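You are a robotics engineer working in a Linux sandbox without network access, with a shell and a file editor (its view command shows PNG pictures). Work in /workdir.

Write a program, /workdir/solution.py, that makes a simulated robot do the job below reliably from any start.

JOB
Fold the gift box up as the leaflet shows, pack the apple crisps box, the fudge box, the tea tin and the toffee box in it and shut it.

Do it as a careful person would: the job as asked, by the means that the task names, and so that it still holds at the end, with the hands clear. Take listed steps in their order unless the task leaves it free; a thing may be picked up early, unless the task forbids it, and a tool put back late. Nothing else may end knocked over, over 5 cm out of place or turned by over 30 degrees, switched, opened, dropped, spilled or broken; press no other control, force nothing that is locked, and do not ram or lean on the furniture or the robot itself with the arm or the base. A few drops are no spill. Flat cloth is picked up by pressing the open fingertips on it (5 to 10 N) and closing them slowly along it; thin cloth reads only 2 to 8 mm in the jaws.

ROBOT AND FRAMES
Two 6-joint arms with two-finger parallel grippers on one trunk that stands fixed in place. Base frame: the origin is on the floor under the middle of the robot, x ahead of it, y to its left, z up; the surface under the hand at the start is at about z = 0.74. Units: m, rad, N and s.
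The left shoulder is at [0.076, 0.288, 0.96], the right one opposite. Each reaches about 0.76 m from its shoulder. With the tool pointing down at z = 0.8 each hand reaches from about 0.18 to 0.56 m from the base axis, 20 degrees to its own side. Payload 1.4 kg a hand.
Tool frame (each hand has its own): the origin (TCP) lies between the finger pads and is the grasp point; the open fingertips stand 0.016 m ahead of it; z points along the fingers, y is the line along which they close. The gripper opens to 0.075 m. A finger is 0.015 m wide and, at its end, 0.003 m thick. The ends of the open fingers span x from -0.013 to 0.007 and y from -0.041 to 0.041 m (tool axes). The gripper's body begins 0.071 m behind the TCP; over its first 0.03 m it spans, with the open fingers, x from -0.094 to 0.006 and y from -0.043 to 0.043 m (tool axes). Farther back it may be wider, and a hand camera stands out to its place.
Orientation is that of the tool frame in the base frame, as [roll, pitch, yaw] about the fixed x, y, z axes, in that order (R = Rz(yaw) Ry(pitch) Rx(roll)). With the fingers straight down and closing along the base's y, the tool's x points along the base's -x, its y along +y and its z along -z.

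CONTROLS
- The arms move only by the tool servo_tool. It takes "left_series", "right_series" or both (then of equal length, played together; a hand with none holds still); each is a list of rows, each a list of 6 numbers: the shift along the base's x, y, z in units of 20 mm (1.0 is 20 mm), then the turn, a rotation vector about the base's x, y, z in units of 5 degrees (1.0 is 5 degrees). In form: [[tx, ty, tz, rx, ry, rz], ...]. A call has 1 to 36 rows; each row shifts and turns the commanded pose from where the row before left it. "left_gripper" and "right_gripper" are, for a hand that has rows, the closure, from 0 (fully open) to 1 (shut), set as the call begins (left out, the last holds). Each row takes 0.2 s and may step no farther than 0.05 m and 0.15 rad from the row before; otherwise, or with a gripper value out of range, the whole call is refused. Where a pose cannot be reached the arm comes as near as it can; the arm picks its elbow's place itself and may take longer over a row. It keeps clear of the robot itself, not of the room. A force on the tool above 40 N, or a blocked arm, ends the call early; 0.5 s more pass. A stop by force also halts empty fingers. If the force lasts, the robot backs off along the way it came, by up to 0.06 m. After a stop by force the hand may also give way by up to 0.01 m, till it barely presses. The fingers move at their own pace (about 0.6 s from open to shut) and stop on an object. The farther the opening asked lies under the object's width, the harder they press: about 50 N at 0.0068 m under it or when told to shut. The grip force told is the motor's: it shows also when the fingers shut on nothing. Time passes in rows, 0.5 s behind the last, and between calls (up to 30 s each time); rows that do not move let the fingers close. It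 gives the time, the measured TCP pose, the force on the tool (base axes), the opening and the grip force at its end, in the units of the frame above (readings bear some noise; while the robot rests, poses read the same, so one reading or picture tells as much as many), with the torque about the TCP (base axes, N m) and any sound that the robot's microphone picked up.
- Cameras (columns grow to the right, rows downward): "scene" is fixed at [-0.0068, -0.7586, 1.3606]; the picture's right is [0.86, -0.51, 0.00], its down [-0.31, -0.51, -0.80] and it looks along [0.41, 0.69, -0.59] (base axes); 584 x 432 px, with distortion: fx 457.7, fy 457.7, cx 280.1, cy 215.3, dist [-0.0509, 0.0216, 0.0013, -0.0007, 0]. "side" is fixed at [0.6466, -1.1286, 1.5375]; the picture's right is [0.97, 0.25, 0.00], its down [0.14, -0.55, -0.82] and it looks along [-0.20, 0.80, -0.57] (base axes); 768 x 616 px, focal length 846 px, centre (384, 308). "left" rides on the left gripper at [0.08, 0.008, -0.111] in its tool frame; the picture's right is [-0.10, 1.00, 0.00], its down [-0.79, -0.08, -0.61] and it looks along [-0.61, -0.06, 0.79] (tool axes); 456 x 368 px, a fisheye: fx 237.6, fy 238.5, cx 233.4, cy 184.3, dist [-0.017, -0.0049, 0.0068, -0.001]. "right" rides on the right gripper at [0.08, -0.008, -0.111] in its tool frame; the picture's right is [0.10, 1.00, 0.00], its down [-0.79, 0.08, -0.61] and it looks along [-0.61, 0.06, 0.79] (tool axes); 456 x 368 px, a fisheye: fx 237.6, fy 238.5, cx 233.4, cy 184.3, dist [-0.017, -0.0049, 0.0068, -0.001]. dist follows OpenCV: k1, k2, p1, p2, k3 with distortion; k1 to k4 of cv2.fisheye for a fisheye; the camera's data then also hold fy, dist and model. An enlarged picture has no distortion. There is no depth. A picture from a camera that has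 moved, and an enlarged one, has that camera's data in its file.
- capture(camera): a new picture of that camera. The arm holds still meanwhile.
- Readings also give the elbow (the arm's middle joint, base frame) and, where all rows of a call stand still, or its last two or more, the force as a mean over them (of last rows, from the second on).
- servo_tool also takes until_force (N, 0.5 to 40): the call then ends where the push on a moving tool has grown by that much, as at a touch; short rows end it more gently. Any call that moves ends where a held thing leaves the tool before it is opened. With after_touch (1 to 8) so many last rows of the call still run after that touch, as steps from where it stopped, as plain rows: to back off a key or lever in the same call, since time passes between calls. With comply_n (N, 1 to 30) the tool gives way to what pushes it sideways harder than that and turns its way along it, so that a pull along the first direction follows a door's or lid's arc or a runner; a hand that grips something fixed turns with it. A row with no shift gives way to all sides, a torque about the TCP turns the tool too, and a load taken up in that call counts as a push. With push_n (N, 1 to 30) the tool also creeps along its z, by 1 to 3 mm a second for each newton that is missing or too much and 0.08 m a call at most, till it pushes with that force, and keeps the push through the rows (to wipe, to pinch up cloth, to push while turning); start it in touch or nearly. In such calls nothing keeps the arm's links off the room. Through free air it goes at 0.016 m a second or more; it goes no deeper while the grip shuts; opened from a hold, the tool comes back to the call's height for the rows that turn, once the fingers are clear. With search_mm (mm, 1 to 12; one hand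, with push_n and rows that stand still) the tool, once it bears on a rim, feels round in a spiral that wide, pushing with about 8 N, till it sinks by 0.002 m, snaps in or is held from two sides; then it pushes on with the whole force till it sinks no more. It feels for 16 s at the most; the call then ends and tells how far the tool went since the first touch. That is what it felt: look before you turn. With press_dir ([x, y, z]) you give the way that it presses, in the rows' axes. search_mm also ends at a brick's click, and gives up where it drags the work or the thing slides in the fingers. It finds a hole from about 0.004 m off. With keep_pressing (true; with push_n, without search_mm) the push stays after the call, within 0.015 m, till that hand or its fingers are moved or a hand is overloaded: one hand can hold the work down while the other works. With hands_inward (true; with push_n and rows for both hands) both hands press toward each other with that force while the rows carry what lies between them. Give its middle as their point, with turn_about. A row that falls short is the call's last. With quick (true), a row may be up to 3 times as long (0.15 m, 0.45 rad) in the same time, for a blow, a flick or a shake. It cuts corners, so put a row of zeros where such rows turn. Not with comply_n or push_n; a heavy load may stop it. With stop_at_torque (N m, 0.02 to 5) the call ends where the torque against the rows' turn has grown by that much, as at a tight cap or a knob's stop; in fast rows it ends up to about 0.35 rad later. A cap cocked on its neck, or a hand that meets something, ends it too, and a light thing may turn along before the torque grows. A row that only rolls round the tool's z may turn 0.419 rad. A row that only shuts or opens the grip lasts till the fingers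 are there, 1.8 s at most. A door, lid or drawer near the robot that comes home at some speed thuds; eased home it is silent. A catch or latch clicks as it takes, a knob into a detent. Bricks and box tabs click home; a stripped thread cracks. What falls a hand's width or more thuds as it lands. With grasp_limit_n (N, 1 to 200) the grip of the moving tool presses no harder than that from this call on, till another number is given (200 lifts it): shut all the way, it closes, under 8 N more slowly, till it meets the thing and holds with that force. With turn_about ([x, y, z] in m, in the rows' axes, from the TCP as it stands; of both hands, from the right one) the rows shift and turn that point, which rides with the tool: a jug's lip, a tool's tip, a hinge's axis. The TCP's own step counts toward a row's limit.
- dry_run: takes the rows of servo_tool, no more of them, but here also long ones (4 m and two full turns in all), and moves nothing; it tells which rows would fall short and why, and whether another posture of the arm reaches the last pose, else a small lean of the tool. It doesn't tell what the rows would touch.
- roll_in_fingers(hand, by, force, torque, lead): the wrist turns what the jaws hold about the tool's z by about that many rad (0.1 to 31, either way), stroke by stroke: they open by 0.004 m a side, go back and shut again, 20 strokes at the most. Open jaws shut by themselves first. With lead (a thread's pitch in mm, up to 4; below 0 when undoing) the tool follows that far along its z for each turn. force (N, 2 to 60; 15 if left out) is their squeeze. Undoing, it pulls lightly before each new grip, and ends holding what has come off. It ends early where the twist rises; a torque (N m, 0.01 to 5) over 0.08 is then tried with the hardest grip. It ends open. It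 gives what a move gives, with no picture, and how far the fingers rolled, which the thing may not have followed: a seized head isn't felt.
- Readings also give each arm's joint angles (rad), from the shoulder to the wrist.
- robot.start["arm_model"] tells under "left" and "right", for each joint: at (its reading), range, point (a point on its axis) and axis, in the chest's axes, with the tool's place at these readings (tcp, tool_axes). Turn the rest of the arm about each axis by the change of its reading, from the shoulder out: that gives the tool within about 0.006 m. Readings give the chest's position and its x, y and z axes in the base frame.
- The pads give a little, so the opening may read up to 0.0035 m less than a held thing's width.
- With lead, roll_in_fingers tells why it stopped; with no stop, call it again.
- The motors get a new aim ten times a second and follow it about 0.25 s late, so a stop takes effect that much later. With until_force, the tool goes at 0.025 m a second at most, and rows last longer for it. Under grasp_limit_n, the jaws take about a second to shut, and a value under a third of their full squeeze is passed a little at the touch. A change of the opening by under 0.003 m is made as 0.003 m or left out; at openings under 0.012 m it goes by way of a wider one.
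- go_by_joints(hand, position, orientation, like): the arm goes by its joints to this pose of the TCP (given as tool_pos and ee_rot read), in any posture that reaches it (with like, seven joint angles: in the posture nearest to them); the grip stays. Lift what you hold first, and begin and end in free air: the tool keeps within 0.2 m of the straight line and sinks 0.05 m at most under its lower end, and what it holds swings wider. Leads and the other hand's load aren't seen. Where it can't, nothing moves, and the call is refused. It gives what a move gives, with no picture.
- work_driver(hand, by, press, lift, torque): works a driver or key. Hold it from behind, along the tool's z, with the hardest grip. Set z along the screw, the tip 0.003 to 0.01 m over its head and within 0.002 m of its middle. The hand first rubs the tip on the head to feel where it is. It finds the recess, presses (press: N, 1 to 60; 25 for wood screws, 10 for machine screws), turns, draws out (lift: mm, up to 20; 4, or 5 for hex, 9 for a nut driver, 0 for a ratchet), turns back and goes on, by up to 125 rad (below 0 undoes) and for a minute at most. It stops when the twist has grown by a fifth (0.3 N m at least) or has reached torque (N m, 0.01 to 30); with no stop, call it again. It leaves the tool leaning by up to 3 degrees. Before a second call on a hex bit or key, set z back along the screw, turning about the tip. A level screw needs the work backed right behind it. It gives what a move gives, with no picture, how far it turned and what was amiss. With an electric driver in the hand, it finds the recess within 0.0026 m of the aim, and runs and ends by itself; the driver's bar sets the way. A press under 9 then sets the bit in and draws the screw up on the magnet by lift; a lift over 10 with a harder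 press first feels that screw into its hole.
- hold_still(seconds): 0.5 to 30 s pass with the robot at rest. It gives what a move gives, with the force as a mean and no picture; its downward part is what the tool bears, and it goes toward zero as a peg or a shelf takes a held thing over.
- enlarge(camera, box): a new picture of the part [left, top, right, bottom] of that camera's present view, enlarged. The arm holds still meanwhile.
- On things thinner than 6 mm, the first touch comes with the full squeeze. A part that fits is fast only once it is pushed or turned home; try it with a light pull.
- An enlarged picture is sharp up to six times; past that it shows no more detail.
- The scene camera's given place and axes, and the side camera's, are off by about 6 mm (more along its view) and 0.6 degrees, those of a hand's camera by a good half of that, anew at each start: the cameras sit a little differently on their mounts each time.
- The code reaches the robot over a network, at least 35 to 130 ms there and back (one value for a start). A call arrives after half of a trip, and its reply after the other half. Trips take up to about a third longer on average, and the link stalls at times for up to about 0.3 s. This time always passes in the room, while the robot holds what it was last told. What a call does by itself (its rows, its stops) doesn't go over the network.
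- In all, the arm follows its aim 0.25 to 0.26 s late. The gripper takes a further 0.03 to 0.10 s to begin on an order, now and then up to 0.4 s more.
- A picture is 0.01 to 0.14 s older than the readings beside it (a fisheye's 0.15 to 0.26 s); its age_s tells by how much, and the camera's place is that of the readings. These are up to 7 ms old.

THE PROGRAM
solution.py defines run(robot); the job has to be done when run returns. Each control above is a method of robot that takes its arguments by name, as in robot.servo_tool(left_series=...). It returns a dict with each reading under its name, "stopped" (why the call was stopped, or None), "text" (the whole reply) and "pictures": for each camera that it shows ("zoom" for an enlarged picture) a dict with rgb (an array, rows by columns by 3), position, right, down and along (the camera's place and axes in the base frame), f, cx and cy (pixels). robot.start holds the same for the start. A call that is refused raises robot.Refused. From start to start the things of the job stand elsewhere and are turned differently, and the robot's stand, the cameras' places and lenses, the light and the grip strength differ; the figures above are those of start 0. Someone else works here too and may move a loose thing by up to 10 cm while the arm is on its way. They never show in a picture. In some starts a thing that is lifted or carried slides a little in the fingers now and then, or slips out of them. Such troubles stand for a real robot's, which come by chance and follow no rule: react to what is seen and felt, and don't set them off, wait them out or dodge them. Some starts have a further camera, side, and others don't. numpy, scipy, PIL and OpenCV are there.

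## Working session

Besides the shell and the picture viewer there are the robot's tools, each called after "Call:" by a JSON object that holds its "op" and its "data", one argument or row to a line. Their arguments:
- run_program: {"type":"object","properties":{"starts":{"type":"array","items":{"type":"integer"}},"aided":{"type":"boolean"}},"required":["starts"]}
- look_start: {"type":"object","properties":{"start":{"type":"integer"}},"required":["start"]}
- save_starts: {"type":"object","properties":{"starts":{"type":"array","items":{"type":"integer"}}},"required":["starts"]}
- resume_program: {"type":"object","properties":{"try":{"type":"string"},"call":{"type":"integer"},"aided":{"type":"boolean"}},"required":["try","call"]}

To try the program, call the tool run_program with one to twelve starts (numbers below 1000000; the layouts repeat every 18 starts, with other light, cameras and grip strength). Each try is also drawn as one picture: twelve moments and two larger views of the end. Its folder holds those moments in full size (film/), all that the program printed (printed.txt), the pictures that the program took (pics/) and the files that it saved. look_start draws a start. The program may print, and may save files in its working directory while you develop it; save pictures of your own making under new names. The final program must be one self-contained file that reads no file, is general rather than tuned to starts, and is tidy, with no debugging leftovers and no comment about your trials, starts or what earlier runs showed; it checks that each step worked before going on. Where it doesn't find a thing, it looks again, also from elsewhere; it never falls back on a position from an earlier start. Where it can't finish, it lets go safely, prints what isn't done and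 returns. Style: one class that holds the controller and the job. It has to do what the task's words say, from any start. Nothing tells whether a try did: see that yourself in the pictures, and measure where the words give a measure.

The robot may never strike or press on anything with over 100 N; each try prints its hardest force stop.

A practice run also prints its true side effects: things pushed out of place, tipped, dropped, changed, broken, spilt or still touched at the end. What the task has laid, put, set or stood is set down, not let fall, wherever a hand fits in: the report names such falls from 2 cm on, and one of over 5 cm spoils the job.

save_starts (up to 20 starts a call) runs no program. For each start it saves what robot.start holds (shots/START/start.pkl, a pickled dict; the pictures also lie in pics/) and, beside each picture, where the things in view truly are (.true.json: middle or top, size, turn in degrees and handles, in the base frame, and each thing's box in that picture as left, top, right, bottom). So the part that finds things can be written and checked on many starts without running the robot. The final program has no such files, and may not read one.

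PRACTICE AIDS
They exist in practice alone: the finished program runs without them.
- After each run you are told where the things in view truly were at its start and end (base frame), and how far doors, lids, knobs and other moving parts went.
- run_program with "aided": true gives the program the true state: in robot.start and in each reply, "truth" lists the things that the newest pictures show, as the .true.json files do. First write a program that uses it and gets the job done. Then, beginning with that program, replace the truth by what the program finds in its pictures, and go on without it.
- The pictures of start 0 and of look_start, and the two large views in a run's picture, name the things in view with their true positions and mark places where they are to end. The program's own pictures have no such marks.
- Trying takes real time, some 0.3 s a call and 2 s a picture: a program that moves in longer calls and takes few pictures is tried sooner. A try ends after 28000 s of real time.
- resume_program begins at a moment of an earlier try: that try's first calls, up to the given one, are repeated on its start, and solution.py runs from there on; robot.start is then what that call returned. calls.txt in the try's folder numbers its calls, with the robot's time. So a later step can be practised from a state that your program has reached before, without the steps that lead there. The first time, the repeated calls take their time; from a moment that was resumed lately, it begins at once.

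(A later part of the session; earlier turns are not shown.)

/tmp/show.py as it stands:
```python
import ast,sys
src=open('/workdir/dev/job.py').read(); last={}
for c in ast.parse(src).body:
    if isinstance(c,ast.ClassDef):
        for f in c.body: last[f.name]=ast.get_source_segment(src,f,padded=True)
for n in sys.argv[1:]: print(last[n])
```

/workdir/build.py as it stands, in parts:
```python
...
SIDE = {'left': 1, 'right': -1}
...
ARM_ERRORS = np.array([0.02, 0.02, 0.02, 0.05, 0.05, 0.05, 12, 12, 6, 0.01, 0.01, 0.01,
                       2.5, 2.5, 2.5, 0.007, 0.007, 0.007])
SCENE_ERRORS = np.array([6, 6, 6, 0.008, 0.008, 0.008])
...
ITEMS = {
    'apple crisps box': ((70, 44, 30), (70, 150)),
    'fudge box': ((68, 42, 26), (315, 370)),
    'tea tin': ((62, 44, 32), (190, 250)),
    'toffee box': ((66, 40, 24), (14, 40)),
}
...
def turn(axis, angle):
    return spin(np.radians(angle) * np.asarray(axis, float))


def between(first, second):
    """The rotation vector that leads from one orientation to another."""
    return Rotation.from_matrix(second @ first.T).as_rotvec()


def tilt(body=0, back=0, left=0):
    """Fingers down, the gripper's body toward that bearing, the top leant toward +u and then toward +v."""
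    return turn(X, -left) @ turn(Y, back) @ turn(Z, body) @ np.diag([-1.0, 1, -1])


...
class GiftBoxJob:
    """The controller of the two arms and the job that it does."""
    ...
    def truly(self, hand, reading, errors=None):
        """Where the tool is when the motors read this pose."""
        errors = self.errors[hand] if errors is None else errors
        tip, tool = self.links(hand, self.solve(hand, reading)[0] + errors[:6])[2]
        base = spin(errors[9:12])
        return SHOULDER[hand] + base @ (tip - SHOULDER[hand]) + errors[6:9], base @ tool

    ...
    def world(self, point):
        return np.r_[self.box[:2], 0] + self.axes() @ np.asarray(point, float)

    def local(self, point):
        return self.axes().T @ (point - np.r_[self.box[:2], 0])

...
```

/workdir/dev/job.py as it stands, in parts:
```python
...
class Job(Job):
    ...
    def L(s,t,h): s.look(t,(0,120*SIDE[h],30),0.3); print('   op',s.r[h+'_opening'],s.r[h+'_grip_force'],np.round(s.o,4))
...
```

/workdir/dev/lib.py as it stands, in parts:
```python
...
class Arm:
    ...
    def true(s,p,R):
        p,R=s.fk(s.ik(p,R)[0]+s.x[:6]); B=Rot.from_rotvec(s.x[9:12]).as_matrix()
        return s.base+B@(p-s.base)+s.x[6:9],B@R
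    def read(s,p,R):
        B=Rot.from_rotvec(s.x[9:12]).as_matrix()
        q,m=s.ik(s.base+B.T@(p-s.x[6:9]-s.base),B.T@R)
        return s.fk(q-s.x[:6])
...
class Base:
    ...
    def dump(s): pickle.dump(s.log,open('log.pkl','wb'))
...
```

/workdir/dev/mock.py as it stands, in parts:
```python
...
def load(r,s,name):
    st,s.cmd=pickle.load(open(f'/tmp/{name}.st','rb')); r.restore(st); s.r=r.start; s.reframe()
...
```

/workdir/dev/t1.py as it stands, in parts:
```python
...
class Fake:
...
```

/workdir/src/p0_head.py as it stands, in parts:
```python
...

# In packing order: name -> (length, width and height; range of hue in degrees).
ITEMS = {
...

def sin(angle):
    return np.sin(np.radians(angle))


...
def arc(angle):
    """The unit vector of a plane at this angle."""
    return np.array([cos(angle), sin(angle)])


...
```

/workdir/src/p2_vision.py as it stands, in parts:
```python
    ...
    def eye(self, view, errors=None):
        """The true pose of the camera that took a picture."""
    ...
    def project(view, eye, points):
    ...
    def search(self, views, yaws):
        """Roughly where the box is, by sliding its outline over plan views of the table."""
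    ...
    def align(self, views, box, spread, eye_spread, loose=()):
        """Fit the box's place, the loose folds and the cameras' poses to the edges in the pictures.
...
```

View /workdir/pics/m.png

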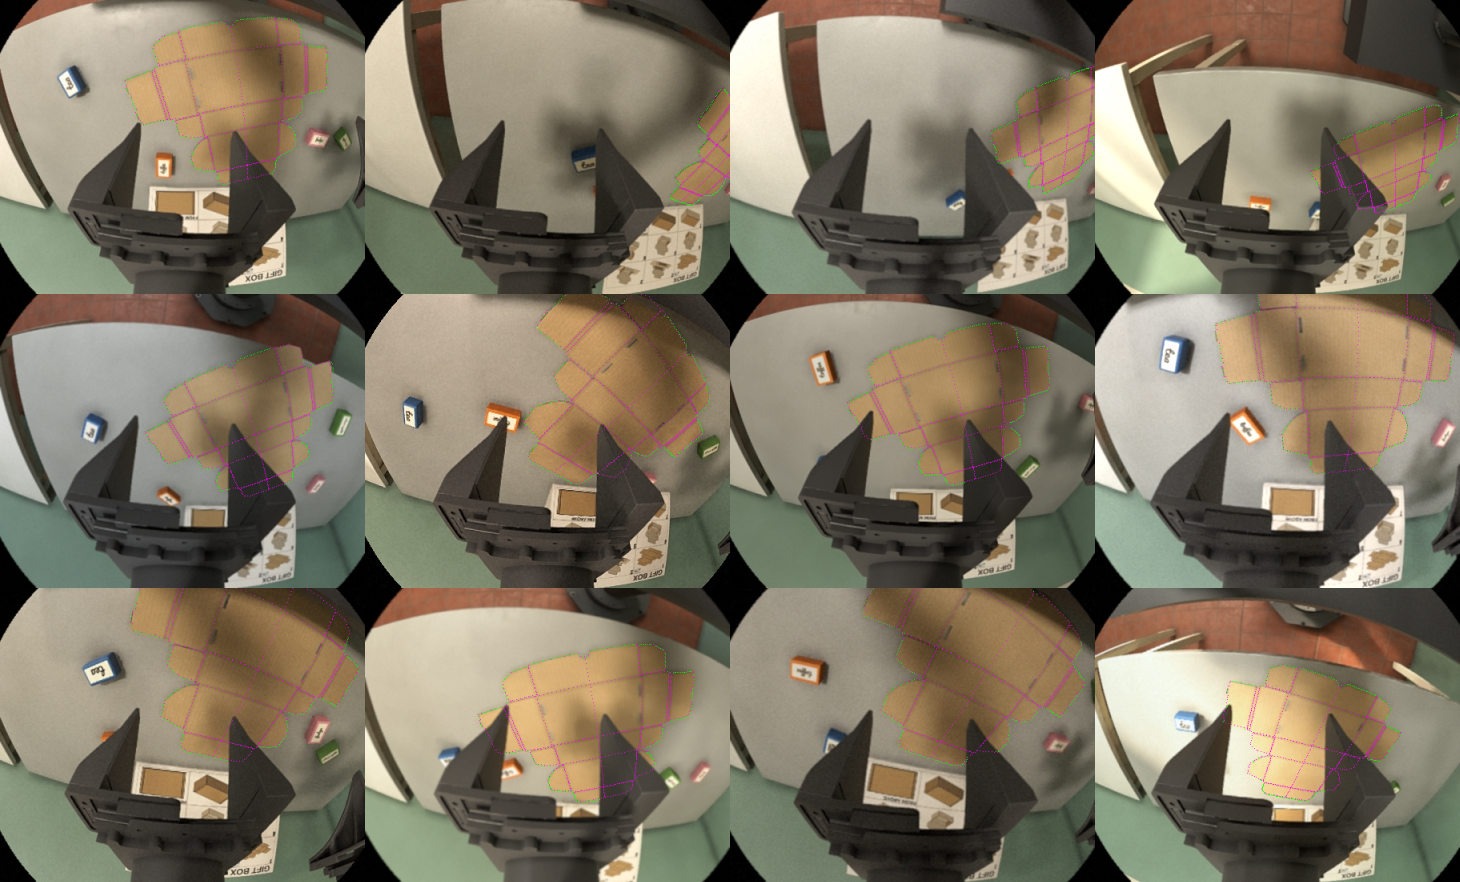

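```bash
cd /workdir && cat >> src/p2_vision.py <<'EOF'

    def resect(self, view):
        """Find the camera's pose in the box's frame from the flat blank. Returns whether enough of it shows."""
        box = self.search([view], self.box[2] + np.arange(-16, 17, 2))
        _, _, ((place, axes),), count, covariance = self.align([view], box, [0.001] * 3, [30, 0.1])
        heading = turn(Z, box[2])
        view['seen from'] = heading.T @ (place - np.r_[box[:2], 0]), heading.T @ axes
        floor = np.diag(np.repeat([0.8, 0.003], 3) ** 2)
        view['weight'] = np.linalg.cholesky(np.linalg.inv(covariance[3:, 3:] / 2 + floor)).T
        return count > 100

    def adjust(self, views):
        """Fit the arms' and cameras' errors and the box's place to resected views. Returns each one's misfit."""
        spreads = np.r_[ARM_ERRORS, ARM_ERRORS, SCENE_ERRORS, 100, 100, 20]

        def unpack(values):
            left, right, scene, box = np.split(values * spreads, [18, 36, 42])
            return {'left': left, 'right': right, 'scene': scene}, self.box + box

        def misses(values):
            errors, box = unpack(values)
            heading, rows = turn(Z, box[2]), []
            for view in views:
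                place, axes = self.eye(view, errors[view['camera']])
                seen = np.r_[box[:2], 0] + heading @ view['seen from'][0], heading @ view['seen from'][1]
                rows.append(view['weight'] @ np.r_[seen[0] - place, between(axes, seen[1])])
            return np.concatenate(rows + [values])

        fit = least_squares(misses, np.zeros(len(spreads)), loss='soft_l1', f_scale=2.5, ftol=1e-4)
        errors, self.box = unpack(fit.x)
        self.scene_error = errors.pop('scene')
        self.errors = errors
        return np.linalg.norm(fit.fun[:-len(spreads)].reshape(-1, 6), axis=1)
EOF
cat src/p[0-9]_*.py > build.py
cat > dev/t2.py <<'EOF'
from t1 import *
D=pickle.load(open('runs/005_start0/cal.pkl','rb'))
j=GiftBoxJob(Fake(pickle.load(open('shots/0/start.pkl','rb')))); j.box=np.array([348.,-108,18])
sc=j.view('scene'); j.resect(sc); V=[]
for d in D:
    j.reply=dict(d['r'],pictures={d['h']:d['pic']}); v=j.view(d['h']); ok=j.resect(v); V.append(v)
    tip,R=v['reading']; b=-R[:,0]
    print(d['h'][0],ok,np.round(tip),'z',np.round(R[:,2],2),'body',round(np.degrees(np.arctan2(b[1],b[0]))))
t=time.time(); m=j.adjust(V+[sc]); print(time.time()-t,j.box,np.round(m,1)); full=dict(j.errors); fb=j.box.copy()
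for h in full: print(np.round(full[h]/ARM_ERRORS,1))
print(j.scene_error/SCENE_ERRORS)
W=[(h,(np.array([x,y*SIDE[h],z]),tilt(b*SIDE[h],k,l*SIDE[h]))) for h in SIDE for x,y,z,b,k,l in [(400,20,0,-60,12,28),(400,230,0,-90,0,5),(300,0,0,0,0,0),(450,100,60,0,-20,20),(500,90,120,-40,-30,30),(420,-100,40,-60,-20,40),(350,130,0,0,0,0),(420,100,70,-90,0,60)]]
def tips(): return np.array([j.local(j.truly(h,p)[0]) for h,p in W])
ref=tips(); rng=np.random.default_rng(0)
for n in (5,8,10,14):
    E=[]
    for r in range(6):
        sub=[V[i] for i in np.r_[rng.choice(22,n,replace=False),22+rng.choice(22,n,replace=False)]]
        j.box=np.array([348.,-108,18]); j.adjust(sub+[sc]); E.append(tips()-ref)
    E=np.array(E); print(n,np.sqrt((E**2).mean((0,1))).round(2),np.abs(E).max((0,1)).round(1))
pickle.dump((full,fb),open('dev/cal_start0.pkl','wb'))
EOF
python3 dev/t2.py
```

```text
r True [ 368. -106.  149.] z [ 0.18 -0.36 -0.92] body 62
r True [ 383. -204.   97.] z [-0.29  0.24 -0.93] body 116
r True [400. -90. 147.] z [ 0.11 -0.02 -0.99] body -53
r True [ 428. -178.  144.] z [ 0.02  0.43 -0.9 ] body -84
r True [ 395. -224.  150.] z [ 0.09  0.64 -0.76] body -104
r True [ 321. -179.  161.] z [ 0.14 -0.05 -0.99] body 44
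r True [ 369. -118.  105.] z [-0.3   0.4  -0.87] body 56
r True [410. -66. 109.] z [ 0.26 -0.02 -0.96] body 12
r True [ 240. -141.  133.] z [ 0.37  0.01 -0.93] body -32
r True [ 298. -143.  163.] z [ 0.34  0.03 -0.94] body -66
r True [ 331. -112.   94.] z [-0.01 -0.01 -1.  ] body 55
r True [ 269. -137.  117.] z [ 0.19  0.57 -0.8 ] body -29
r True [ 263. -124.  166.] z [ 0.48 -0.05 -0.87] body 42
r True [ 410. -108.   93.] z [ 0.03  0.22 -0.97] body -73
r True [360. -73.  80.] z [ 0.48 -0.06 -0.87] body -40
r True [317. -83. 120.] z [ 0.09  0.02 -1.  ] body 89
r True [ 389. -100.  132.] z [-0.08  0.06 -1.  ] body 6
r True [302. -87. 147.] z [ 0.28 -0.17 -0.94] body -63
r True [ 369. -111.  101.] z [-0.08 -0.05 -1.  ] body -52
r True [349. -88. 109.] z [-0.31  0.05 -0.95] body 83
r True [339. -47. 121.] z [ 0.02 -0.03 -1.  ] body 20
r True [ 368. -212.   94.] z [-0.07  0.34 -0.94] body -29
l True [359. -23. 162.] z [ 0.03 -0.   -1.  ] body -97
l True [347. -12. 129.] z [ 0.44 -0.18 -0.88] body -77
l True [320. -31. 148.] z [ 0.17 -0.36 -0.92] body -6
l True [290. -37. 160.] z [ 0.18 -0.26 -0.95] body -22
l True [ 322. -113.  139.] z [ 0.26 -0.24 -0.94] body -26
l True [ 380. -110.   96.] z [ 0.04 -0.7  -0.71] body 10
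l True [471. -62.  86.] z [-0.05 -0.41 -0.91] body 58
l True [ 305. -105.  116.] z [ 0.01 -0.05 -1.  ] body 55
l True [287. -25. 102.] z [ 0.31 -0.39 -0.87] body -96
l True [366. -97.  94.] z [ 0.13 -0.42 -0.9 ] body -74
l True [ 305. -126.  160.] z [ 0.51 -0.29 -0.81] body 45
l True [329. -86.  82.] z [-0.17 -0.36 -0.92] body 42
l True [338. -39. 114.] z [ 0.02 -0.32 -0.95] body -123
l True [ 350. -122.  162.] z [ 0.14 -0.25 -0.96] body 11
l True [349. -57. 156.] z [-0.06 -0.17 -0.98] body -20
l True [460.  44. 165.] z [ 0.05 -0.43 -0.9 ] body -94
l True [230. -59. 168.] z [ 0.58 -0.18 -0.79] body -106
l True [298. -34. 120.] z [ 0.38 -0.14 -0.92] body -66
l True [363. -73. 103.] z [ 0.41 -0.13 -0.9 ] body 36
l True [454. -51.  99.] z [ 0.09 -0.16 -0.98] body 43
l True [291.  -8. 162.] z [ 0.05 -0.29 -0.96] body -28
l True [ 406. -144.   94.] z [ 0.19 -0.4  -0.9 ] body 50
5.980288028717041 [ 343.74638592 -120.17365268   14.94302596] [2.4 1.5 1.3 0.7 1.7 1.9 2.1 2.7 1.1 1.4 1.5 1.4 1.9 1.2 1.2 2.1 1.6 1.1
 2.  1.6 1.3 2.  1.  1.3 1.2 1.4 1.1 0.7 2.1 1.4 1.7 1.  1.7 1.6 1.3 0.6
 1.7 1.3 1.2 1.2 3.2 1.4 1.6 1.7 0.4]
[ 0.3 -0.2  0.4 -2.   0.9  0.2 -1.4 -0.2  0.1  0.5 -0.8  0.1  1.3 -0.8
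  0.5  0.1  0.2  0.3]
[-0.9  0.2  0.6  0.5 -0.3  1.   0.8 -0.5 -0.  -0.2 -0.9 -0.4  1.4 -0.1
 -0.7  0.7 -0.3  0.2]
[ 0.21656303  0.38874489 -0.61969698  0.12905067 -0.05241308 -0.32730443]
5 [0.73 0.9  0.95] [2.1 3.  2.5]
8 [0.71 0.57 0.96] [1.9 1.5 2.9]
10 [0.6  0.57 0.87] [1.6 1.5 1.9]
14 [0.37 0.44 0.61] [1.  1.3 1.3]
```

```bash
cd /workdir && cat > dev/t3.py <<'EOF'
from t1 import *
import json
S={n:[] for n in list(ITEMS)+['card']}; crops=[]
for k in range(18):
    j=GiftBoxJob(Fake(pickle.load(open(f'shots/{k}/start.pkl','rb')))); row=[]
    for c in('scene','left','right'):
        v=j.view(c); hsv=cv2.cvtColor(v['colour']/255,cv2.COLOR_RGB2HSV)
        for t in json.load(open(f'shots/{k}/pics/000_{c}.true.json'))['things']:
            n=t['name']
            if n=='gift box': n='card'
            if n in S and 'box' in t:
                l,tp,r,b=t['box']; p=hsv[max(tp,0):b,max(l,0):r].reshape(-1,3); p=p[(p[:,1]>.22)&(p[:,2]>.12)]
                if len(p)>60: 
                    h=(p[:,0]+60)%360-60; S[n].append(np.r_[np.percentile(h,[10,50,90]),np.percentile(p[:,1],[25,50,90])])
                if n!='card' and c!='scene' and r-l>22 and b-tp>22:
                    cx,cy=(l+r)//2,(tp+b)//2; cr=v['rgb'][max(cy-28,0):cy+28,max(cx-28,0):cx+28]
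                    if cr.shape[:2]==(56,56): crops.append((n,cv2.resize(cr,None,fx=2,fy=2)))
for n,a in S.items():
    a=np.array(a); print(n,len(a)); print(np.percentile(a,[5,50,95],axis=0).round(2))
rows=[]
for n in ITEMS:
    r=[c for m,c in crops if m==n][:12]; rows.append(np.hstack(r+[np.zeros((112,112,3),np.uint8)]*(12-len(r))))
cv2.imwrite('pics/m.png',np.vstack(rows)[...,::-1])
EOF
python3 dev/t3.py
```

```text
apple crisps box 44
[[83.59 91.63 94.79  0.28  0.35  0.41]
 [89.73 95.11 97.31  0.31  0.38  0.44]
 [94.05 97.57 99.9   0.34  0.41  0.48]]
fudge box 46
[[-13.89 -12.52 -10.15   0.24   0.26   0.31]
 [-12.    -9.7   -5.65   0.26   0.3    0.33]
 [ -8.94  -2.42  30.35   0.28   0.32   0.35]]
tea tin 48
[[ 95.35 214.09 216.4    0.27   0.33   0.42]
 [215.46 216.98 218.57   0.32   0.4    0.49]
 [216.84 218.13 220.51   0.37   0.49   0.56]]
toffee box 46
[[19.02 21.86 23.47  0.31  0.43  0.6 ]
 [21.   23.43 25.41  0.36  0.53  0.7 ]
 [22.28 24.81 28.57  0.43  0.61  0.73]]
card 54
[[30.89 31.85 32.71  0.32  0.33  0.34]
 [32.04 33.05 34.16  0.33  0.35  0.38]
 [33.38 34.35 35.71  0.36  0.37  0.41]]
```

View /workdir/pics/m.png

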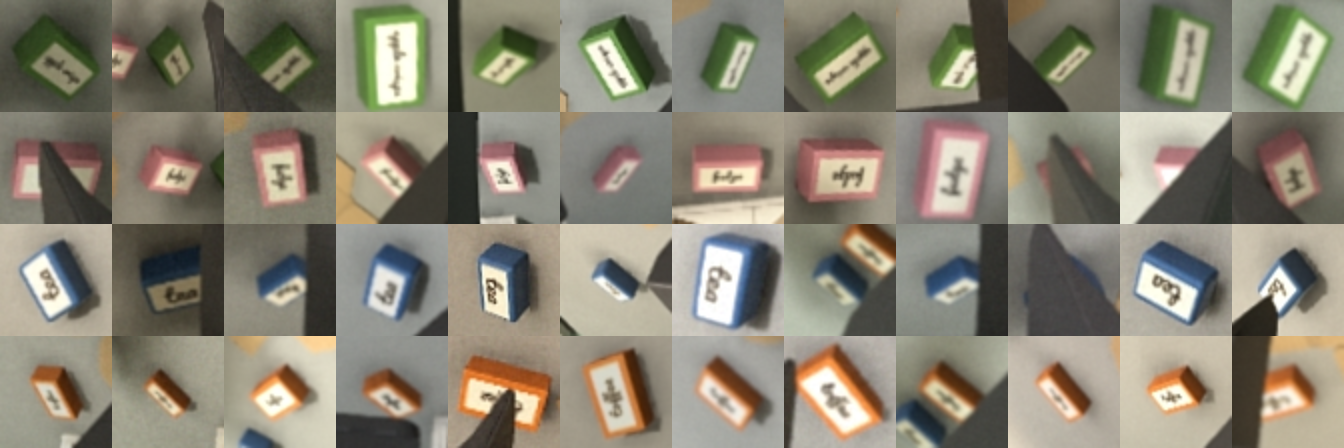

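```bash
cd /workdir && python3 - <<'EOF'
p='/workdir/src/p0_head.py'; s=open(p).read()
a=s.index('# In packing order'); b=s.index('def sin(')
s=s[:a]+'''# In packing order: name -> (length, width and height; range of hue in degrees; least saturation).
ITEMS = {
    'apple crisps box': ((70, 44, 30), (72, 118), 0.2),
    'fudge box': ((68, 42, 26), (325, 362), 0.15),
    'tea tin': ((62, 44, 32), (202, 232), 0.23),
    'toffee box': ((66, 40, 24), (14, 29), 0.4),
}
CUBE = np.array([[x, y, z] for x in (-0.5, 0.5) for y in (-0.5, 0.5) for z in (0, 1)])


'''+s[b:]
open(p,'w').write(s)
EOF
cat >> src/p2_vision.py <<'EOF'

    # ---------------------------------------------------------------- finding the items

    def spot(self, view, name):
        """An item's x, y and heading in a picture, and the misfit of its outline as a share of its size."""
        size, (low, high), strong = ITEMS[name]
        hue, saturation, _ = np.moveaxis(cv2.cvtColor(view['colour'] / 255, cv2.COLOR_RGB2HSV), -1, 0)
        mask = np.uint8(((hue - low) % 360 < high - low) & (saturation > strong) & (view['light'] > 25))
        mask = cv2.morphologyEx(mask, cv2.MORPH_CLOSE, np.ones((3, 3)))
        eye, directions = self.eye(view), arc(np.arange(0, 360, 15))
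        grid = np.mgrid[100:850:10, -700:700:10, 15:16].reshape(3, -1).T
        pixels = self.project(view, eye, grid)

        def misses(values):
            corners = (CUBE * size) @ turn(Z, values[2]).T + [values[0], values[1], 0]
            return np.r_[(self.project(view, eye, corners) @ directions).max(axis=0) + values[3] - extent, values[3]]

        best = None, np.inf
        for contour in cv2.findContours(mask, cv2.RETR_EXTERNAL, cv2.CHAIN_APPROX_NONE)[0]:
            if cv2.contourArea(cv2.convexHull(contour)) < 40:
                continue
            extent = (contour[:, 0] @ directions).max(axis=0) + 0.5
            distance = np.linalg.norm(pixels - contour[:, 0].mean(axis=0), axis=1)
            x, y, _ = grid[distance.argmin()]
            if distance.min() > 12 or abs(misses([x, y, 0, 0]).mean()) > 0.7 * extent.mean():
                continue
            fit = min((least_squares(misses, [x, y, heading, 0], max_nfev=15) for heading in (0, 45, 90, 135)),
                      key=lambda trial: trial.cost)
            misfit = np.sqrt(np.mean(fit.fun ** 2)) / extent.mean()
            if misfit < best[1]:
                best = fit.x[:3], misfit
        return best
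EOF
cat src/p[0-9]_*.py > build.py
cat > dev/t4.py <<'EOF'
from t1 import *
for k in range(18):
    j=GiftBoxJob(Fake(pickle.load(open(f'shots/{k}/start.pkl','rb')))); t=time.time()
    vs=[j.view(c) for c in('scene','left','right')]; out=f'{k}'
    for n,T in zip(ITEMS,L[k][1]):
        out+=' |'
        for v in vs:
            p,m=j.spot(v,n)
            out+=' -' if p is None else f' {np.hypot(*(p[:2]-np.array(T[:2])*1000)):.0f}/{abs((p[2]-T[2]+90)%180-90):.0f}/{m*100:.0f}'
    print(out,f'{time.time()-t:.1f}')
D=pickle.load(open('runs/005_start0/cal.pkl','rb'))
j=GiftBoxJob(Fake(pickle.load(open('shots/0/start.pkl','rb')))); j.errors,j.box=pickle.load(open('dev/cal_start0.pkl','rb'))
for n,T in zip(ITEMS,L[0][1]):
    T=np.r_[j.world(turn(Z,-15.6)@[T[0]*1000-342,T[1]*1000+112,0])[:2],T[2]-.7]; out=n
    for d in D[::2]:
        j.reply=dict(d['r'],pictures={d['h']:d['pic']}); p,m=j.spot(j.view(d['h']),n)
        out+=' -' if p is None else f' {np.hypot(*(p[:2]-T[:2])):.0f}/{abs((p[2]-T[2]+90)%180-90):.0f}/{m*100:.0f}'
    print(out)
EOF
python3 dev/t4.py
```

```text
0 | 7/2/4 38/0/2 24/2/4 | 9/1/5 11/84/15 16/5/2 | 8/2/3 115/18/13 25/13/11 | 13/10/9 93/11/10 26/4/3 0.3
1 | 3/3/3 14/3/11 - | 1/0/3 7/1/2 - | - 42/59/18 23/8/21 | 0/6/9 31/40/12 453/67/22 0.3
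2 | 11/1/4 14/1/2 - | 6/3/5 - 9/53/12 | 3/1/3 51/9/9 10/7/12 | 4/1/4 31/14/11 543/74/26 0.3
3 | 37/49/17 14/2/2 51/21/6 | 22/1/3 11/73/13 37/12/6 | 17/6/12 41/10/10 43/5/19 | 14/11/8 1048/4/20 46/3/8 0.4
4 | 32/89/17 17/3/2 31/4/7 | 18/1/4 24/3/2 43/5/5 | 8/3/4 54/1/7 9/0/5 | 11/1/3 48/24/9 21/1/9 0.3
5 | 9/0/2 28/4/3 29/6/2 | 5/1/3 26/5/3 - | 12/13/16 112/36/14 24/3/4 | 8/12/14 65/1/7 11/1/3 0.3
6 | - 16/2/12 17/2/7 | 23/11/10 4/2/1 15/1/10 | 21/3/4 50/8/7 - | 19/0/2 16/17/12 7/1/4 0.3
7 | 34/48/16 21/1/3 - | - 19/1/2 28/3/2 | 11/0/4 - 4/1/4 | 11/2/1 17/4/13 4/0/3 0.2
8 | 6/1/2 22/4/3 - | 3/3/4 - 98/12/10 | 9/0/12 63/6/11 40/16/14 | 4/1/2 44/51/12 - 0.2
9 | 13/2/3 - - | 11/3/2 - 133/15/6 | 5/0/3 85/5/16 16/9/9 | 8/1/2 67/24/8 339/56/20 0.3
10 | 5/2/3 11/4/5 - | 5/1/3 - - | 6/4/5 - - | 8/1/3 1074/52/13 21/0/6 0.2
11 | 21/6/8 26/1/2 37/2/2 | 37/19/13 31/1/4 41/6/6 | 12/1/4 70/73/13 18/1/10 | 10/1/3 90/10/8 - 0.3
12 | - 25/1/2 29/11/3 | - 19/2/2 18/7/2 | 8/1/4 42/2/5 28/7/6 | 8/1/2 55/8/8 - 0.2
13 | 17/6/9 33/1/9 24/6/13 | 18/1/8 7/55/20 39/0/5 | 8/0/4 - 18/4/20 | 9/1/3 - 474/31/12 0.3
14 | 12/1/3 14/1/1 - | 10/1/3 9/2/1 26/0/7 | 3/2/12 53/8/9 44/26/18 | 10/9/14 52/10/12 28/5/2 0.3
15 | 7/0/4 32/5/5 - | 7/3/2 - - | 9/0/3 - 15/7/13 | 15/8/13 86/6/14 399/90/20 0.3
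16 | 3/1/3 20/3/2 - | - 20/2/2 - | 6/1/4 32/11/9 - | 7/2/3 - 19/6/2 0.2
17 | 11/2/2 17/2/3 - | 8/0/4 16/0/8 19/0/2 | - 27/5/12 12/1/4 | 425/23/20 24/33/14 13/0/2 0.2
apple crisps box - - - 1/5/5 - - - - 1/0/3 - 13/14/16 - - - 5/3/6 - - - - - 13/14/15 -
fudge box - - - 3/1/4 5/2/5 12/8/10 - 12/41/14 2/2/1 - - - 2/1/2 - 31/55/19 - - - 7/3/9 - - 3/1/3
tea tin - 15/28/15 - - 6/59/12 - - 4/10/7 - - - 11/5/12 13/25/10 7/24/9 - 6/13/8 - - 4/11/9 4/28/9 - 13/34/10
toffee box 2/2/2 4/7/8 1/1/2 - 5/5/7 2/0/3 4/0/3 2/4/6 16/30/18 9/5/9 2/2/2 2/9/9 6/7/6 2/4/6 2/2/2 3/0/5 2/1/3 3/3/6 2/5/8 0/3/7 3/1/3 7/5/6
```

```bash
cd /workdir && ls /tmp/show.py && python3 /tmp/show.py pack hold unhold crease back_ears
```

```text
/tmp/show.py
    def pack(s,name,h,u,v,lean):
        g=SIDE[h]; A=s.arm[h]; c0=np.zeros(3)
        for k in range(3):
            s.snap('side'); t=s.T[name]; c=np.array(t['centre']); L,Wd,H=t['size']; best=None
            if np.linalg.norm(c-c0)<0.003: break
            c0=c
            for yaw in(t['yaw'],t['yaw']+180):
                R=down(rad(yaw)); p=np.r_[c[:2],0.74+H-0.014]; p,R=A.tame(p+UP*0.016,R); m=min(A.slack(p,R)[[5,11]].min(),0.3)+0.1*cos(yaw+90*g)
                if best is None or m>best[0]: best=(m,yaw,p,R)
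            _,yaw,p,R=best
            if k==0: s.to(h,(s.o+s.Q@[0.0,0.33*g,0.15],R),high=0.88); s.to(h,(p+s.Q@[0,0.15*g,0.07],R),high=0.85)
            s.to(h,(p+0.07*UP,R),grip=0.1,high=0.84)
        s.sync(h); s.via(h,[(p,R)]*2,step=0.015); s.grip(h,1,n=6,grasp_limit_n=8); print(name,'op',s.r[h+'_opening'],s.r[h+'_grip_force'],A.tamed)
        p,R=s.meas(h); Ri=rot(UP,rad(yaw)); rel=(Ri.T@(p-c),Ri.T@R)
        def P(z,u=u,v=v):
            Rb=s.Q@rot([0,1,0],rad(lean))@rot(UP,rad(-90*g)); cz=3+H*500*cos(lean)+Wd*500*abs(sin(lean))+z
            return s.o+s.Q@np.array([u,v,cz])/1000+Rb@rel[0],Rb@rel[1]
        b=s.Q.T@(p-s.o)*1000; s.via(h,[(p+0.06*UP,R),(s.o+s.Q@np.array([b[0],g*max(330,g*b[1]),100])/1000,R)],step=0.03)
        s.to(h,P(80,-30,310*g),high=0.84); s.via(h,[P(80,-30),P(80,u-15),P(80,u-15)],step=0.03); s.sync(h); s.via(h,[P(40,u-3),P(10),P(-1),P(-1)],step=0.012); s.tell('down',h); s.look('down')
        s.grip(h,1-(Wd*1000+7)/75,n=3); s.look('open'); p,R=s.cmd[h]; s.via(h,[(p-R[:,2]*0.09,R),P(90,-30),P(90,-30,300*g)],step=0.025); s.snap('side'); t=s.T[name]; b=s.T['gift box']; s.frame(*b['centre'][:2],rad(b['yaw']+90)); print(name,np.round(s.Q.T@(t['centre']-s.o)*1000),t['yaw']-b['yaw'],t['tilt'],b['centre'])
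    def hold(s,h,tip,R,F=(0,0,-15),clear=90):
        s.above(h,tip,R,grip=1,clear=clear); s.via(h,[s.pose(np.add(tip,[0,0,10]),R)]+[s.pose(tip,R)]*2+[s.push(h,tip,R,F)]*3,step=0.015,grasp_limit_n=200)
    def unhold(s,h,tip,R,up=90):
        s.via(h,[s.pose(tip,R)]*2+[s.pose(np.add(tip,[0,0,up]),R)],step=0.015)
    def crease(s,h,hinge,out,length,top,R,r=42,N=5,gap=11,k=1,jaw=45):
        """lift a flat panel by the friction of one pad on its edge and fold it over to the angle top"""
        out=np.array(out,float); at=pad(R,out,jaw); P=lambda a,r:np.r_[hinge,0]+r*(out*cos(a)+UP*sin(a)); F=lambda a,n,t:-n*(out*cos(a)+UP*sin(a))+t*(UP*cos(a)-out*sin(a))
        s.above(h,P(0,length+gap)+2*UP,R,at,grip=1-jaw/75)
        s.via(h,[s.pose(P(0,length+gap)+2*UP,R,at)]+[s.push(h,P(0,length+gap),R,-6*UP,at)]*2+[s.push(h,P(0,length+1),R,-3*UP,at)]*2+[s.push(h,P(0,length),R,-3.5*UP-n*out,at) for n in(N/3,N*2/3,N,N)],step=0.015); s.tell('edge',h,at)
        s.via(h,[s.push(h,P(a,length),R,F(a,N-1,1.5),at) for a in range(0,57,4)],step=0.006); s.look('up')
        s.via(h,[s.pose(P(55,length)+8*out,R,at),s.pose(P(30,length+20),R,at),s.pose(P(3,length+14),R,at),s.pose(P(5,length),R,at)],step=0.012)
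        s.via(h,[s.push(h,P(a,r+(length-r)*max(0,1-a/45)),R,F(a,0,k*(0.5+a/80)),at) for a in np.arange(10,top+1,5)]+[s.push(h,P(top,r),R,F(top,0,k*(0.5+top/80)),at)]*3,step=0.008); s.look('over')
        s.via(h,[s.pose(P(a,r+6)+5*out,R,at) for a in np.arange(top,60,-10)]+[s.pose(P(40,length+30),R,at)]); s.look('free')
    def back_ears(s):
        for h,g in SIDE.items():
            o=OTHER[h]; H=([85,-42*g,4],tilt(0,back=-10,side=-16*g)); s.hold(o,*H)
            s.crease(h,[87,100*g],[0,g,0],57,158,tilt(0,back=-8,side=9*g)); s.away(h); s.unhold(o,*H); s.reframe()
```

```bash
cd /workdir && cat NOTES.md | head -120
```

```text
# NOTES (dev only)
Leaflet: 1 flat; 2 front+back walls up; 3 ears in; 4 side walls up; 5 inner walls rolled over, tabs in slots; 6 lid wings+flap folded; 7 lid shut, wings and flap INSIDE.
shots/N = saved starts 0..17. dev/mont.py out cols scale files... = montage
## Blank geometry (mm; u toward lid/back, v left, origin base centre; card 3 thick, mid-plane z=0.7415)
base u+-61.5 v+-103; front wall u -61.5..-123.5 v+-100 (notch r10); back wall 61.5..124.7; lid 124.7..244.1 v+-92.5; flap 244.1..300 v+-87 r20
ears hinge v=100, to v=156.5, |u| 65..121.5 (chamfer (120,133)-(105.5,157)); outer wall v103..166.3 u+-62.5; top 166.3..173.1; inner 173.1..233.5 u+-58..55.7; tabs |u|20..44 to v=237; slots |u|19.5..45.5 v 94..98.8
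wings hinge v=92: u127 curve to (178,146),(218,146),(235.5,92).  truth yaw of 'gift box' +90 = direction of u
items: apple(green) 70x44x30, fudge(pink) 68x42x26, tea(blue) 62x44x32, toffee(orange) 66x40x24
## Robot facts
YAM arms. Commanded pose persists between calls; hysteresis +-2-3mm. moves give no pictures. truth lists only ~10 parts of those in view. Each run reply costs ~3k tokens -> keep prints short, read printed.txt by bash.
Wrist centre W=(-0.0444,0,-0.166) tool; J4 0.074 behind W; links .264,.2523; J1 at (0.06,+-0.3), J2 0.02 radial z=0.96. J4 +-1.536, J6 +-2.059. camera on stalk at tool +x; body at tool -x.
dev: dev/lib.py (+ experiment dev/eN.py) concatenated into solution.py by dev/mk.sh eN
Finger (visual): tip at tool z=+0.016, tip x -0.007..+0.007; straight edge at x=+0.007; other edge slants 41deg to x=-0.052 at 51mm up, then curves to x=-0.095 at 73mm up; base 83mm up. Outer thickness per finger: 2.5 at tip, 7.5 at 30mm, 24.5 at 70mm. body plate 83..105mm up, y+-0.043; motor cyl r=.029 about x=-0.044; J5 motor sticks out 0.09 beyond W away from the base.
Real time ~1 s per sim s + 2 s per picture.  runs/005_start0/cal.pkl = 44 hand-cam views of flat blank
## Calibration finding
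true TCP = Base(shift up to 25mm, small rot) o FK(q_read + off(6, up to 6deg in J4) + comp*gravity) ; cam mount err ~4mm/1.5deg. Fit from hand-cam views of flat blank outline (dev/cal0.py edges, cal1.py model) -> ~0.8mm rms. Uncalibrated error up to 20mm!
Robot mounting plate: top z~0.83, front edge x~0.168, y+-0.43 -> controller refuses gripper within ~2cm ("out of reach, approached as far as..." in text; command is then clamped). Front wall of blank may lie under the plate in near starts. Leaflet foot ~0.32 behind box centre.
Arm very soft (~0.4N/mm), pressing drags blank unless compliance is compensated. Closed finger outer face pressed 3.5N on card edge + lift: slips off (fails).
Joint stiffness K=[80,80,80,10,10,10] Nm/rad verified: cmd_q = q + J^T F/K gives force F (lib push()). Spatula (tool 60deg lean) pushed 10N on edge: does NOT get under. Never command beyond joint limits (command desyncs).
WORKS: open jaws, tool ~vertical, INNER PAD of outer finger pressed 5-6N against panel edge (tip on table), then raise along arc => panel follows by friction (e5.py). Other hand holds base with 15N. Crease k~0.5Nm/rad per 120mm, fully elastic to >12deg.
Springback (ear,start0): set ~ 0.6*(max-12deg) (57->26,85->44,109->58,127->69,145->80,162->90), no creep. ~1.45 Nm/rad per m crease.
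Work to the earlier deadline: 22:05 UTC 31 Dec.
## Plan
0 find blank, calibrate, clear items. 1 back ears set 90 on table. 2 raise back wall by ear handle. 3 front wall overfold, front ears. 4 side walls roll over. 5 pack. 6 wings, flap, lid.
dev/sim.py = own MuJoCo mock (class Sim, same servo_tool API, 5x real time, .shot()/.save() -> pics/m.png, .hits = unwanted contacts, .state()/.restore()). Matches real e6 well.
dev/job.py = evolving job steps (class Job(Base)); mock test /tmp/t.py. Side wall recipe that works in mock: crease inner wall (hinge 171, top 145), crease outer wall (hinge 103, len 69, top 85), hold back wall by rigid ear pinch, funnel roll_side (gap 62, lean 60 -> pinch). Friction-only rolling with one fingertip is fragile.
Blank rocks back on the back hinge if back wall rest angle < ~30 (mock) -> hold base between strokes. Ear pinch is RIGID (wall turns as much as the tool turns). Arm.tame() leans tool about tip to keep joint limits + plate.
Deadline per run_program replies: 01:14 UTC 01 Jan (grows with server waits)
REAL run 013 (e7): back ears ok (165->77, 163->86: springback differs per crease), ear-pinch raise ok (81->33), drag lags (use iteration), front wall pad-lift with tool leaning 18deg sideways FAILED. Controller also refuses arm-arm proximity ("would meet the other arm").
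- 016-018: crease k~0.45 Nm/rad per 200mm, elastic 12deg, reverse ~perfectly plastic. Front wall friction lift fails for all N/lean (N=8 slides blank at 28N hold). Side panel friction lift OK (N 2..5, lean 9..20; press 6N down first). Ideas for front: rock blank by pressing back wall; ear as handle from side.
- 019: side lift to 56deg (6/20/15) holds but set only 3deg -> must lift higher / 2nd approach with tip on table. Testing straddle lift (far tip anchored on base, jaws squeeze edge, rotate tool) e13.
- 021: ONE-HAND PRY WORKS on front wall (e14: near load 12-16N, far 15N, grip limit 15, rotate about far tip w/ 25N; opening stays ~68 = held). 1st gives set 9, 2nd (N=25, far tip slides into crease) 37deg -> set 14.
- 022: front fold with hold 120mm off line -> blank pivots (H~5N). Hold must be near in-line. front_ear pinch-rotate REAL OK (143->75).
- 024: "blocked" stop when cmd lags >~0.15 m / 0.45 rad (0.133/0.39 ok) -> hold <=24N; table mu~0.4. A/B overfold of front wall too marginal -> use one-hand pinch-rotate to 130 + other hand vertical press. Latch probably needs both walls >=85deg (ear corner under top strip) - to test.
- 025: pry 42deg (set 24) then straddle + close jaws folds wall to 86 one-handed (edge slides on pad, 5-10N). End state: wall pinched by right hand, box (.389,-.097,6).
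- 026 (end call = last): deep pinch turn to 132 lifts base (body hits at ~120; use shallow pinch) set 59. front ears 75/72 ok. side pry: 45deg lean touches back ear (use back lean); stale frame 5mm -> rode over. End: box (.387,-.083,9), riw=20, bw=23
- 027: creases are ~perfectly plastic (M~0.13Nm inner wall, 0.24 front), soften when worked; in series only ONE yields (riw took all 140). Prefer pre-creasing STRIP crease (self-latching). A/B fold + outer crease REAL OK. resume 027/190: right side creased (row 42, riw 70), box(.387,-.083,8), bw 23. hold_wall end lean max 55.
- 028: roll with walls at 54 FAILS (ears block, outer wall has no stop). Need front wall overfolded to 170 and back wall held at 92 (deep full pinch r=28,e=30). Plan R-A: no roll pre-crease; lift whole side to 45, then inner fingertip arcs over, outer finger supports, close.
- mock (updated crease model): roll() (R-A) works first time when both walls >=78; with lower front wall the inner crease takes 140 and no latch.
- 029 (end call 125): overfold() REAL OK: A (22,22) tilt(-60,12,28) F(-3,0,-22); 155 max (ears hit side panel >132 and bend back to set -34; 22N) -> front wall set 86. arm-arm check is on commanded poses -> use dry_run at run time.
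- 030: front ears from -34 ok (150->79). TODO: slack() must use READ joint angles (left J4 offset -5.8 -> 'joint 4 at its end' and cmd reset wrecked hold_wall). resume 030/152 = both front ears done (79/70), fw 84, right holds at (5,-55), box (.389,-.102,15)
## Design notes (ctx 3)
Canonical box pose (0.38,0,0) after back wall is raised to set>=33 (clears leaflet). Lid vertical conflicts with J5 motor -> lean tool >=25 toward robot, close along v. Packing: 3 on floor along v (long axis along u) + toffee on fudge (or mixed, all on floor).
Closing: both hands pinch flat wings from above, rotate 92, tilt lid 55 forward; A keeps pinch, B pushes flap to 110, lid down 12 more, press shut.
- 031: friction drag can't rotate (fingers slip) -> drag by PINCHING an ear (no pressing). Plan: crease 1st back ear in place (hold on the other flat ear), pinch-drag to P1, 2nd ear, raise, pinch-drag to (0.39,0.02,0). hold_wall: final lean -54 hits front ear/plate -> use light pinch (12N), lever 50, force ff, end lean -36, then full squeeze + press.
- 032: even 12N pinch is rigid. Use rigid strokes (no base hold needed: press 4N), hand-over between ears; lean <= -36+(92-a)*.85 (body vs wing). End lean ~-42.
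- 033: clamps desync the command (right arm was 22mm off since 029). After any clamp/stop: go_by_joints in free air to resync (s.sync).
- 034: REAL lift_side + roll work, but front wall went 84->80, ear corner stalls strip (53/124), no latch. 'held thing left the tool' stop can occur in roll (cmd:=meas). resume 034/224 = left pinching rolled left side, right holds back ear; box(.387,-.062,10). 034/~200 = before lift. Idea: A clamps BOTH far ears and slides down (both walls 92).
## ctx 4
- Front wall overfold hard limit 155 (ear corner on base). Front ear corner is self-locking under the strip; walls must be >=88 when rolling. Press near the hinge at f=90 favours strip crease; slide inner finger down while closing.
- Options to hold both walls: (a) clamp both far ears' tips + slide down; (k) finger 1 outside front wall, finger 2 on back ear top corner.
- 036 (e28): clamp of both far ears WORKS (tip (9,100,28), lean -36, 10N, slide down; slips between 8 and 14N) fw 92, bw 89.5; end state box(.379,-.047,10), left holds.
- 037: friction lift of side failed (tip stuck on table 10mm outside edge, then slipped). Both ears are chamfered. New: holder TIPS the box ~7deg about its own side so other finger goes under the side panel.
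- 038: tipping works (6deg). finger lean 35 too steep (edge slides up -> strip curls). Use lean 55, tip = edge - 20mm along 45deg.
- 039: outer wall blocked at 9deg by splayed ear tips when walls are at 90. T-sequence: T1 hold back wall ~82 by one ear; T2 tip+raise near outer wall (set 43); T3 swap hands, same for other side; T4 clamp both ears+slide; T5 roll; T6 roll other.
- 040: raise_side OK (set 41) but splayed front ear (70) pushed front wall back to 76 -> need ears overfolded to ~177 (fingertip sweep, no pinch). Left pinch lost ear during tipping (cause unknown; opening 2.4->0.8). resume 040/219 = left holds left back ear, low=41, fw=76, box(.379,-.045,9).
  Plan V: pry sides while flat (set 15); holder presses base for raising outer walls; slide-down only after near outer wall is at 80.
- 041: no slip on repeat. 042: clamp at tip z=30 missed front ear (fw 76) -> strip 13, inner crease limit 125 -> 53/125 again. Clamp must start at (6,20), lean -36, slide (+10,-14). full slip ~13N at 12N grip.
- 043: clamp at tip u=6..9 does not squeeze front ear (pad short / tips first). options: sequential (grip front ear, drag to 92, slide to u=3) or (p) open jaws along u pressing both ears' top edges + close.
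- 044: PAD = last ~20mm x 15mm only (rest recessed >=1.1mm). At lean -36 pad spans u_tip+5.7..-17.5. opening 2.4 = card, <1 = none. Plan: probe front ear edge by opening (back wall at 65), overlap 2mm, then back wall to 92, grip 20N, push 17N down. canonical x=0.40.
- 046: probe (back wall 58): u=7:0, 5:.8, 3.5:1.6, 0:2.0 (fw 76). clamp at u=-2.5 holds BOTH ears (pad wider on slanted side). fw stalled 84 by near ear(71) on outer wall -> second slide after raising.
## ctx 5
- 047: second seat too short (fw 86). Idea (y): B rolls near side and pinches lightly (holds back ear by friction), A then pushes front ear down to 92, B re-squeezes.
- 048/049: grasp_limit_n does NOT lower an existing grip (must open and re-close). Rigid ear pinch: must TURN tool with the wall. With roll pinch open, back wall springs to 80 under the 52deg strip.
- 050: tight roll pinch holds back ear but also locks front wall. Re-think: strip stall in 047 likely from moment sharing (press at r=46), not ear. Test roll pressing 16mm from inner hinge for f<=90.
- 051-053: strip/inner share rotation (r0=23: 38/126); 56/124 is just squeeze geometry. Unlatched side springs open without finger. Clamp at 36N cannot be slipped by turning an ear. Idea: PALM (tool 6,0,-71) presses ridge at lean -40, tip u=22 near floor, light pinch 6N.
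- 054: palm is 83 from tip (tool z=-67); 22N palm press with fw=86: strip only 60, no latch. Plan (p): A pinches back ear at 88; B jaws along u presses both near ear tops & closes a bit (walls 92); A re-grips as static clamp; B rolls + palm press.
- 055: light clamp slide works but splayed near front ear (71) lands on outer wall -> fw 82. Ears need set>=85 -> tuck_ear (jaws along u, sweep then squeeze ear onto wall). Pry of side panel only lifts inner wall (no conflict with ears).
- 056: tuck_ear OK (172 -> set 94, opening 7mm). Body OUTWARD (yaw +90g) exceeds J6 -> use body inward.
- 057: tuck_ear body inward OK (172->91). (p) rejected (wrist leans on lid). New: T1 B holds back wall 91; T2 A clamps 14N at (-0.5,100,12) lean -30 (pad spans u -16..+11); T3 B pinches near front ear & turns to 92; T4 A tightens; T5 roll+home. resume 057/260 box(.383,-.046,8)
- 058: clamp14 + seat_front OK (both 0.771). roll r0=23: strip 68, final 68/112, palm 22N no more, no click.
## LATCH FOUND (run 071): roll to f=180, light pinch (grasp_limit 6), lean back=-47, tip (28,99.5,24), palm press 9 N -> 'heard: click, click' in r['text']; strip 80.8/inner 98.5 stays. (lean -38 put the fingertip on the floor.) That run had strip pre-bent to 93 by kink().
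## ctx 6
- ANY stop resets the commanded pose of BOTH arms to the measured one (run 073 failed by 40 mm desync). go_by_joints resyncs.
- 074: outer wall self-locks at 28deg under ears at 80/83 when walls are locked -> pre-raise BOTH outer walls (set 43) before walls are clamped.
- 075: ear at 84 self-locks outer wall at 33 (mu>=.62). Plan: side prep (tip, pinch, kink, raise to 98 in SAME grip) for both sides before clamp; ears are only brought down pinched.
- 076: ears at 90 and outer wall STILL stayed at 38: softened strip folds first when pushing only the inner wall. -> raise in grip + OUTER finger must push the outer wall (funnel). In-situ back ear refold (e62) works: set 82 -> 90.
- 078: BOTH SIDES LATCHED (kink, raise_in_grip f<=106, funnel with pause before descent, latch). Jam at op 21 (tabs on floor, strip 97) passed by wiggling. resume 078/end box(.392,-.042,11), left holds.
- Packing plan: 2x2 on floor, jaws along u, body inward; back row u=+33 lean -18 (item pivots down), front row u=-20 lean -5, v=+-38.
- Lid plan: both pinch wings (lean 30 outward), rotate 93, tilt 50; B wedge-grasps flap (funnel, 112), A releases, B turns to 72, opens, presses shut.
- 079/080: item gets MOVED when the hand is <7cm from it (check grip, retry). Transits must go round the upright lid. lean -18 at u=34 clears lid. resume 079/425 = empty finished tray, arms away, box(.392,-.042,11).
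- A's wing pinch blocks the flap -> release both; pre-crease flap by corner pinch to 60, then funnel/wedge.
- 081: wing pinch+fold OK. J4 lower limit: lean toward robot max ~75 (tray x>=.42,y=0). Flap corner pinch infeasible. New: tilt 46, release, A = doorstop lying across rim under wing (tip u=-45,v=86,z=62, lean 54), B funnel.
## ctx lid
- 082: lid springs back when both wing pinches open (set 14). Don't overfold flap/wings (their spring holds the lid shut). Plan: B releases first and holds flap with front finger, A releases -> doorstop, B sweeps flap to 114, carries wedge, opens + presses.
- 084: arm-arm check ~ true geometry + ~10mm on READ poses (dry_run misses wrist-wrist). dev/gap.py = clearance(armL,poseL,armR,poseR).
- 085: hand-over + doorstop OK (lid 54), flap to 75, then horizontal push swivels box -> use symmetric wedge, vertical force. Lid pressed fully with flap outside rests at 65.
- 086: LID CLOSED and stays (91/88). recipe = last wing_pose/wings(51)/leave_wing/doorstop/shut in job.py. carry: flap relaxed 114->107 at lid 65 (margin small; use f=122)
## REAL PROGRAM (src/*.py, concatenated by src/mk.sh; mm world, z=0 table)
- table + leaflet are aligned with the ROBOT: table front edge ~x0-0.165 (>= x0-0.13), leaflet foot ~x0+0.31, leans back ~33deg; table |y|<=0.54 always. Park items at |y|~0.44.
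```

```bash
cd /workdir && python3 /tmp/show.py above away to reframe pad tilt pry steer overfold ear_pose take_ear swing leave_ear tuck_ear 2>&1; grep -n "def tilt\|def pad\|def above\|def away\|def to(\|def drag\|def raise_" dev/*.py | head -20
```

```text
    def above(s,h,tip,R,at=MID,clear=60,grip=None):
        p,Rw=s.pose(tip,R,at); a=s.cmd[h]; b=(p+UP*clear/1000,Rw); path=[]
        if a[0][2]<b[0][2]: a=(np.r_[a[0][:2],b[0][2]],a[1]); path+=s.line(s.cmd[h],a,0.03)
        c=(np.r_[b[0][:2],a[0][2]],Rw); path+=s.sweep(h,a,c)
        if c[0][2]>b[0][2]: path+=s.line(c,b,0.03)
        s.play({h:path},{} if grip is None else {h:grip})
    def away(s,h,up=60):
        g=SIDE[h]; a=s.cmd[h]; b=(np.r_[a[0][:2],max(a[0][2],min(0.93,a[0][2]+up/1000))],a[1]); s.play({h:s.line(a,b)+s.sweep(h,b,(np.array([0.33,0.33*g,0.93]),down(0)))})
    def to(s,h,pose,grip=None,high=0.93):
        a=s.cmd[h]; u=(np.r_[a[0][:2],max(high,a[0][2])],a[1]); b=(np.r_[pose[0][:2],max(high,pose[0][2])],pose[1])
        s.play({h:s.line(a,u,0.03)+s.sweep(h,u,b)+s.line(b,pose,0.03)},{} if grip is None else {h:grip})
    def reframe(s):
        if type(s.robot).__name__=='Sim': s.note(s.robot.read())
        else: s.zoom('side',s.o,0.3)
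        b=s.T['gift box']; s.frame(*b['centre'][:2],rad(b['yaw']+90))
Traceback (most recent call last):
  File "/tmp/show.py", line 6, in <module>
    for n in sys.argv[1:]: print(last[n])
                                 ~~~~^^^
KeyError: 'pad'
dev/job.py:4:def tilt(body,back=0,side=0):
dev/job.py:7:def pad(R,toward,gap=75):
dev/job.py:23:    def above(s,h,tip,R,at=MID,clear=60,grip=None):
dev/job.py:29:    def away(s,h,up=60):
dev/job.py:45:    def drag(s,x,y,yaw):
dev/job.py:82:    def raise_back(s):
dev/job.py:262:    def raise_side(s,h):
dev/job.py:501:    def raise_in_grip(s,h,top=113):
dev/job.py:522:    def to(s,h,pose,grip=None,high=0.93):
```

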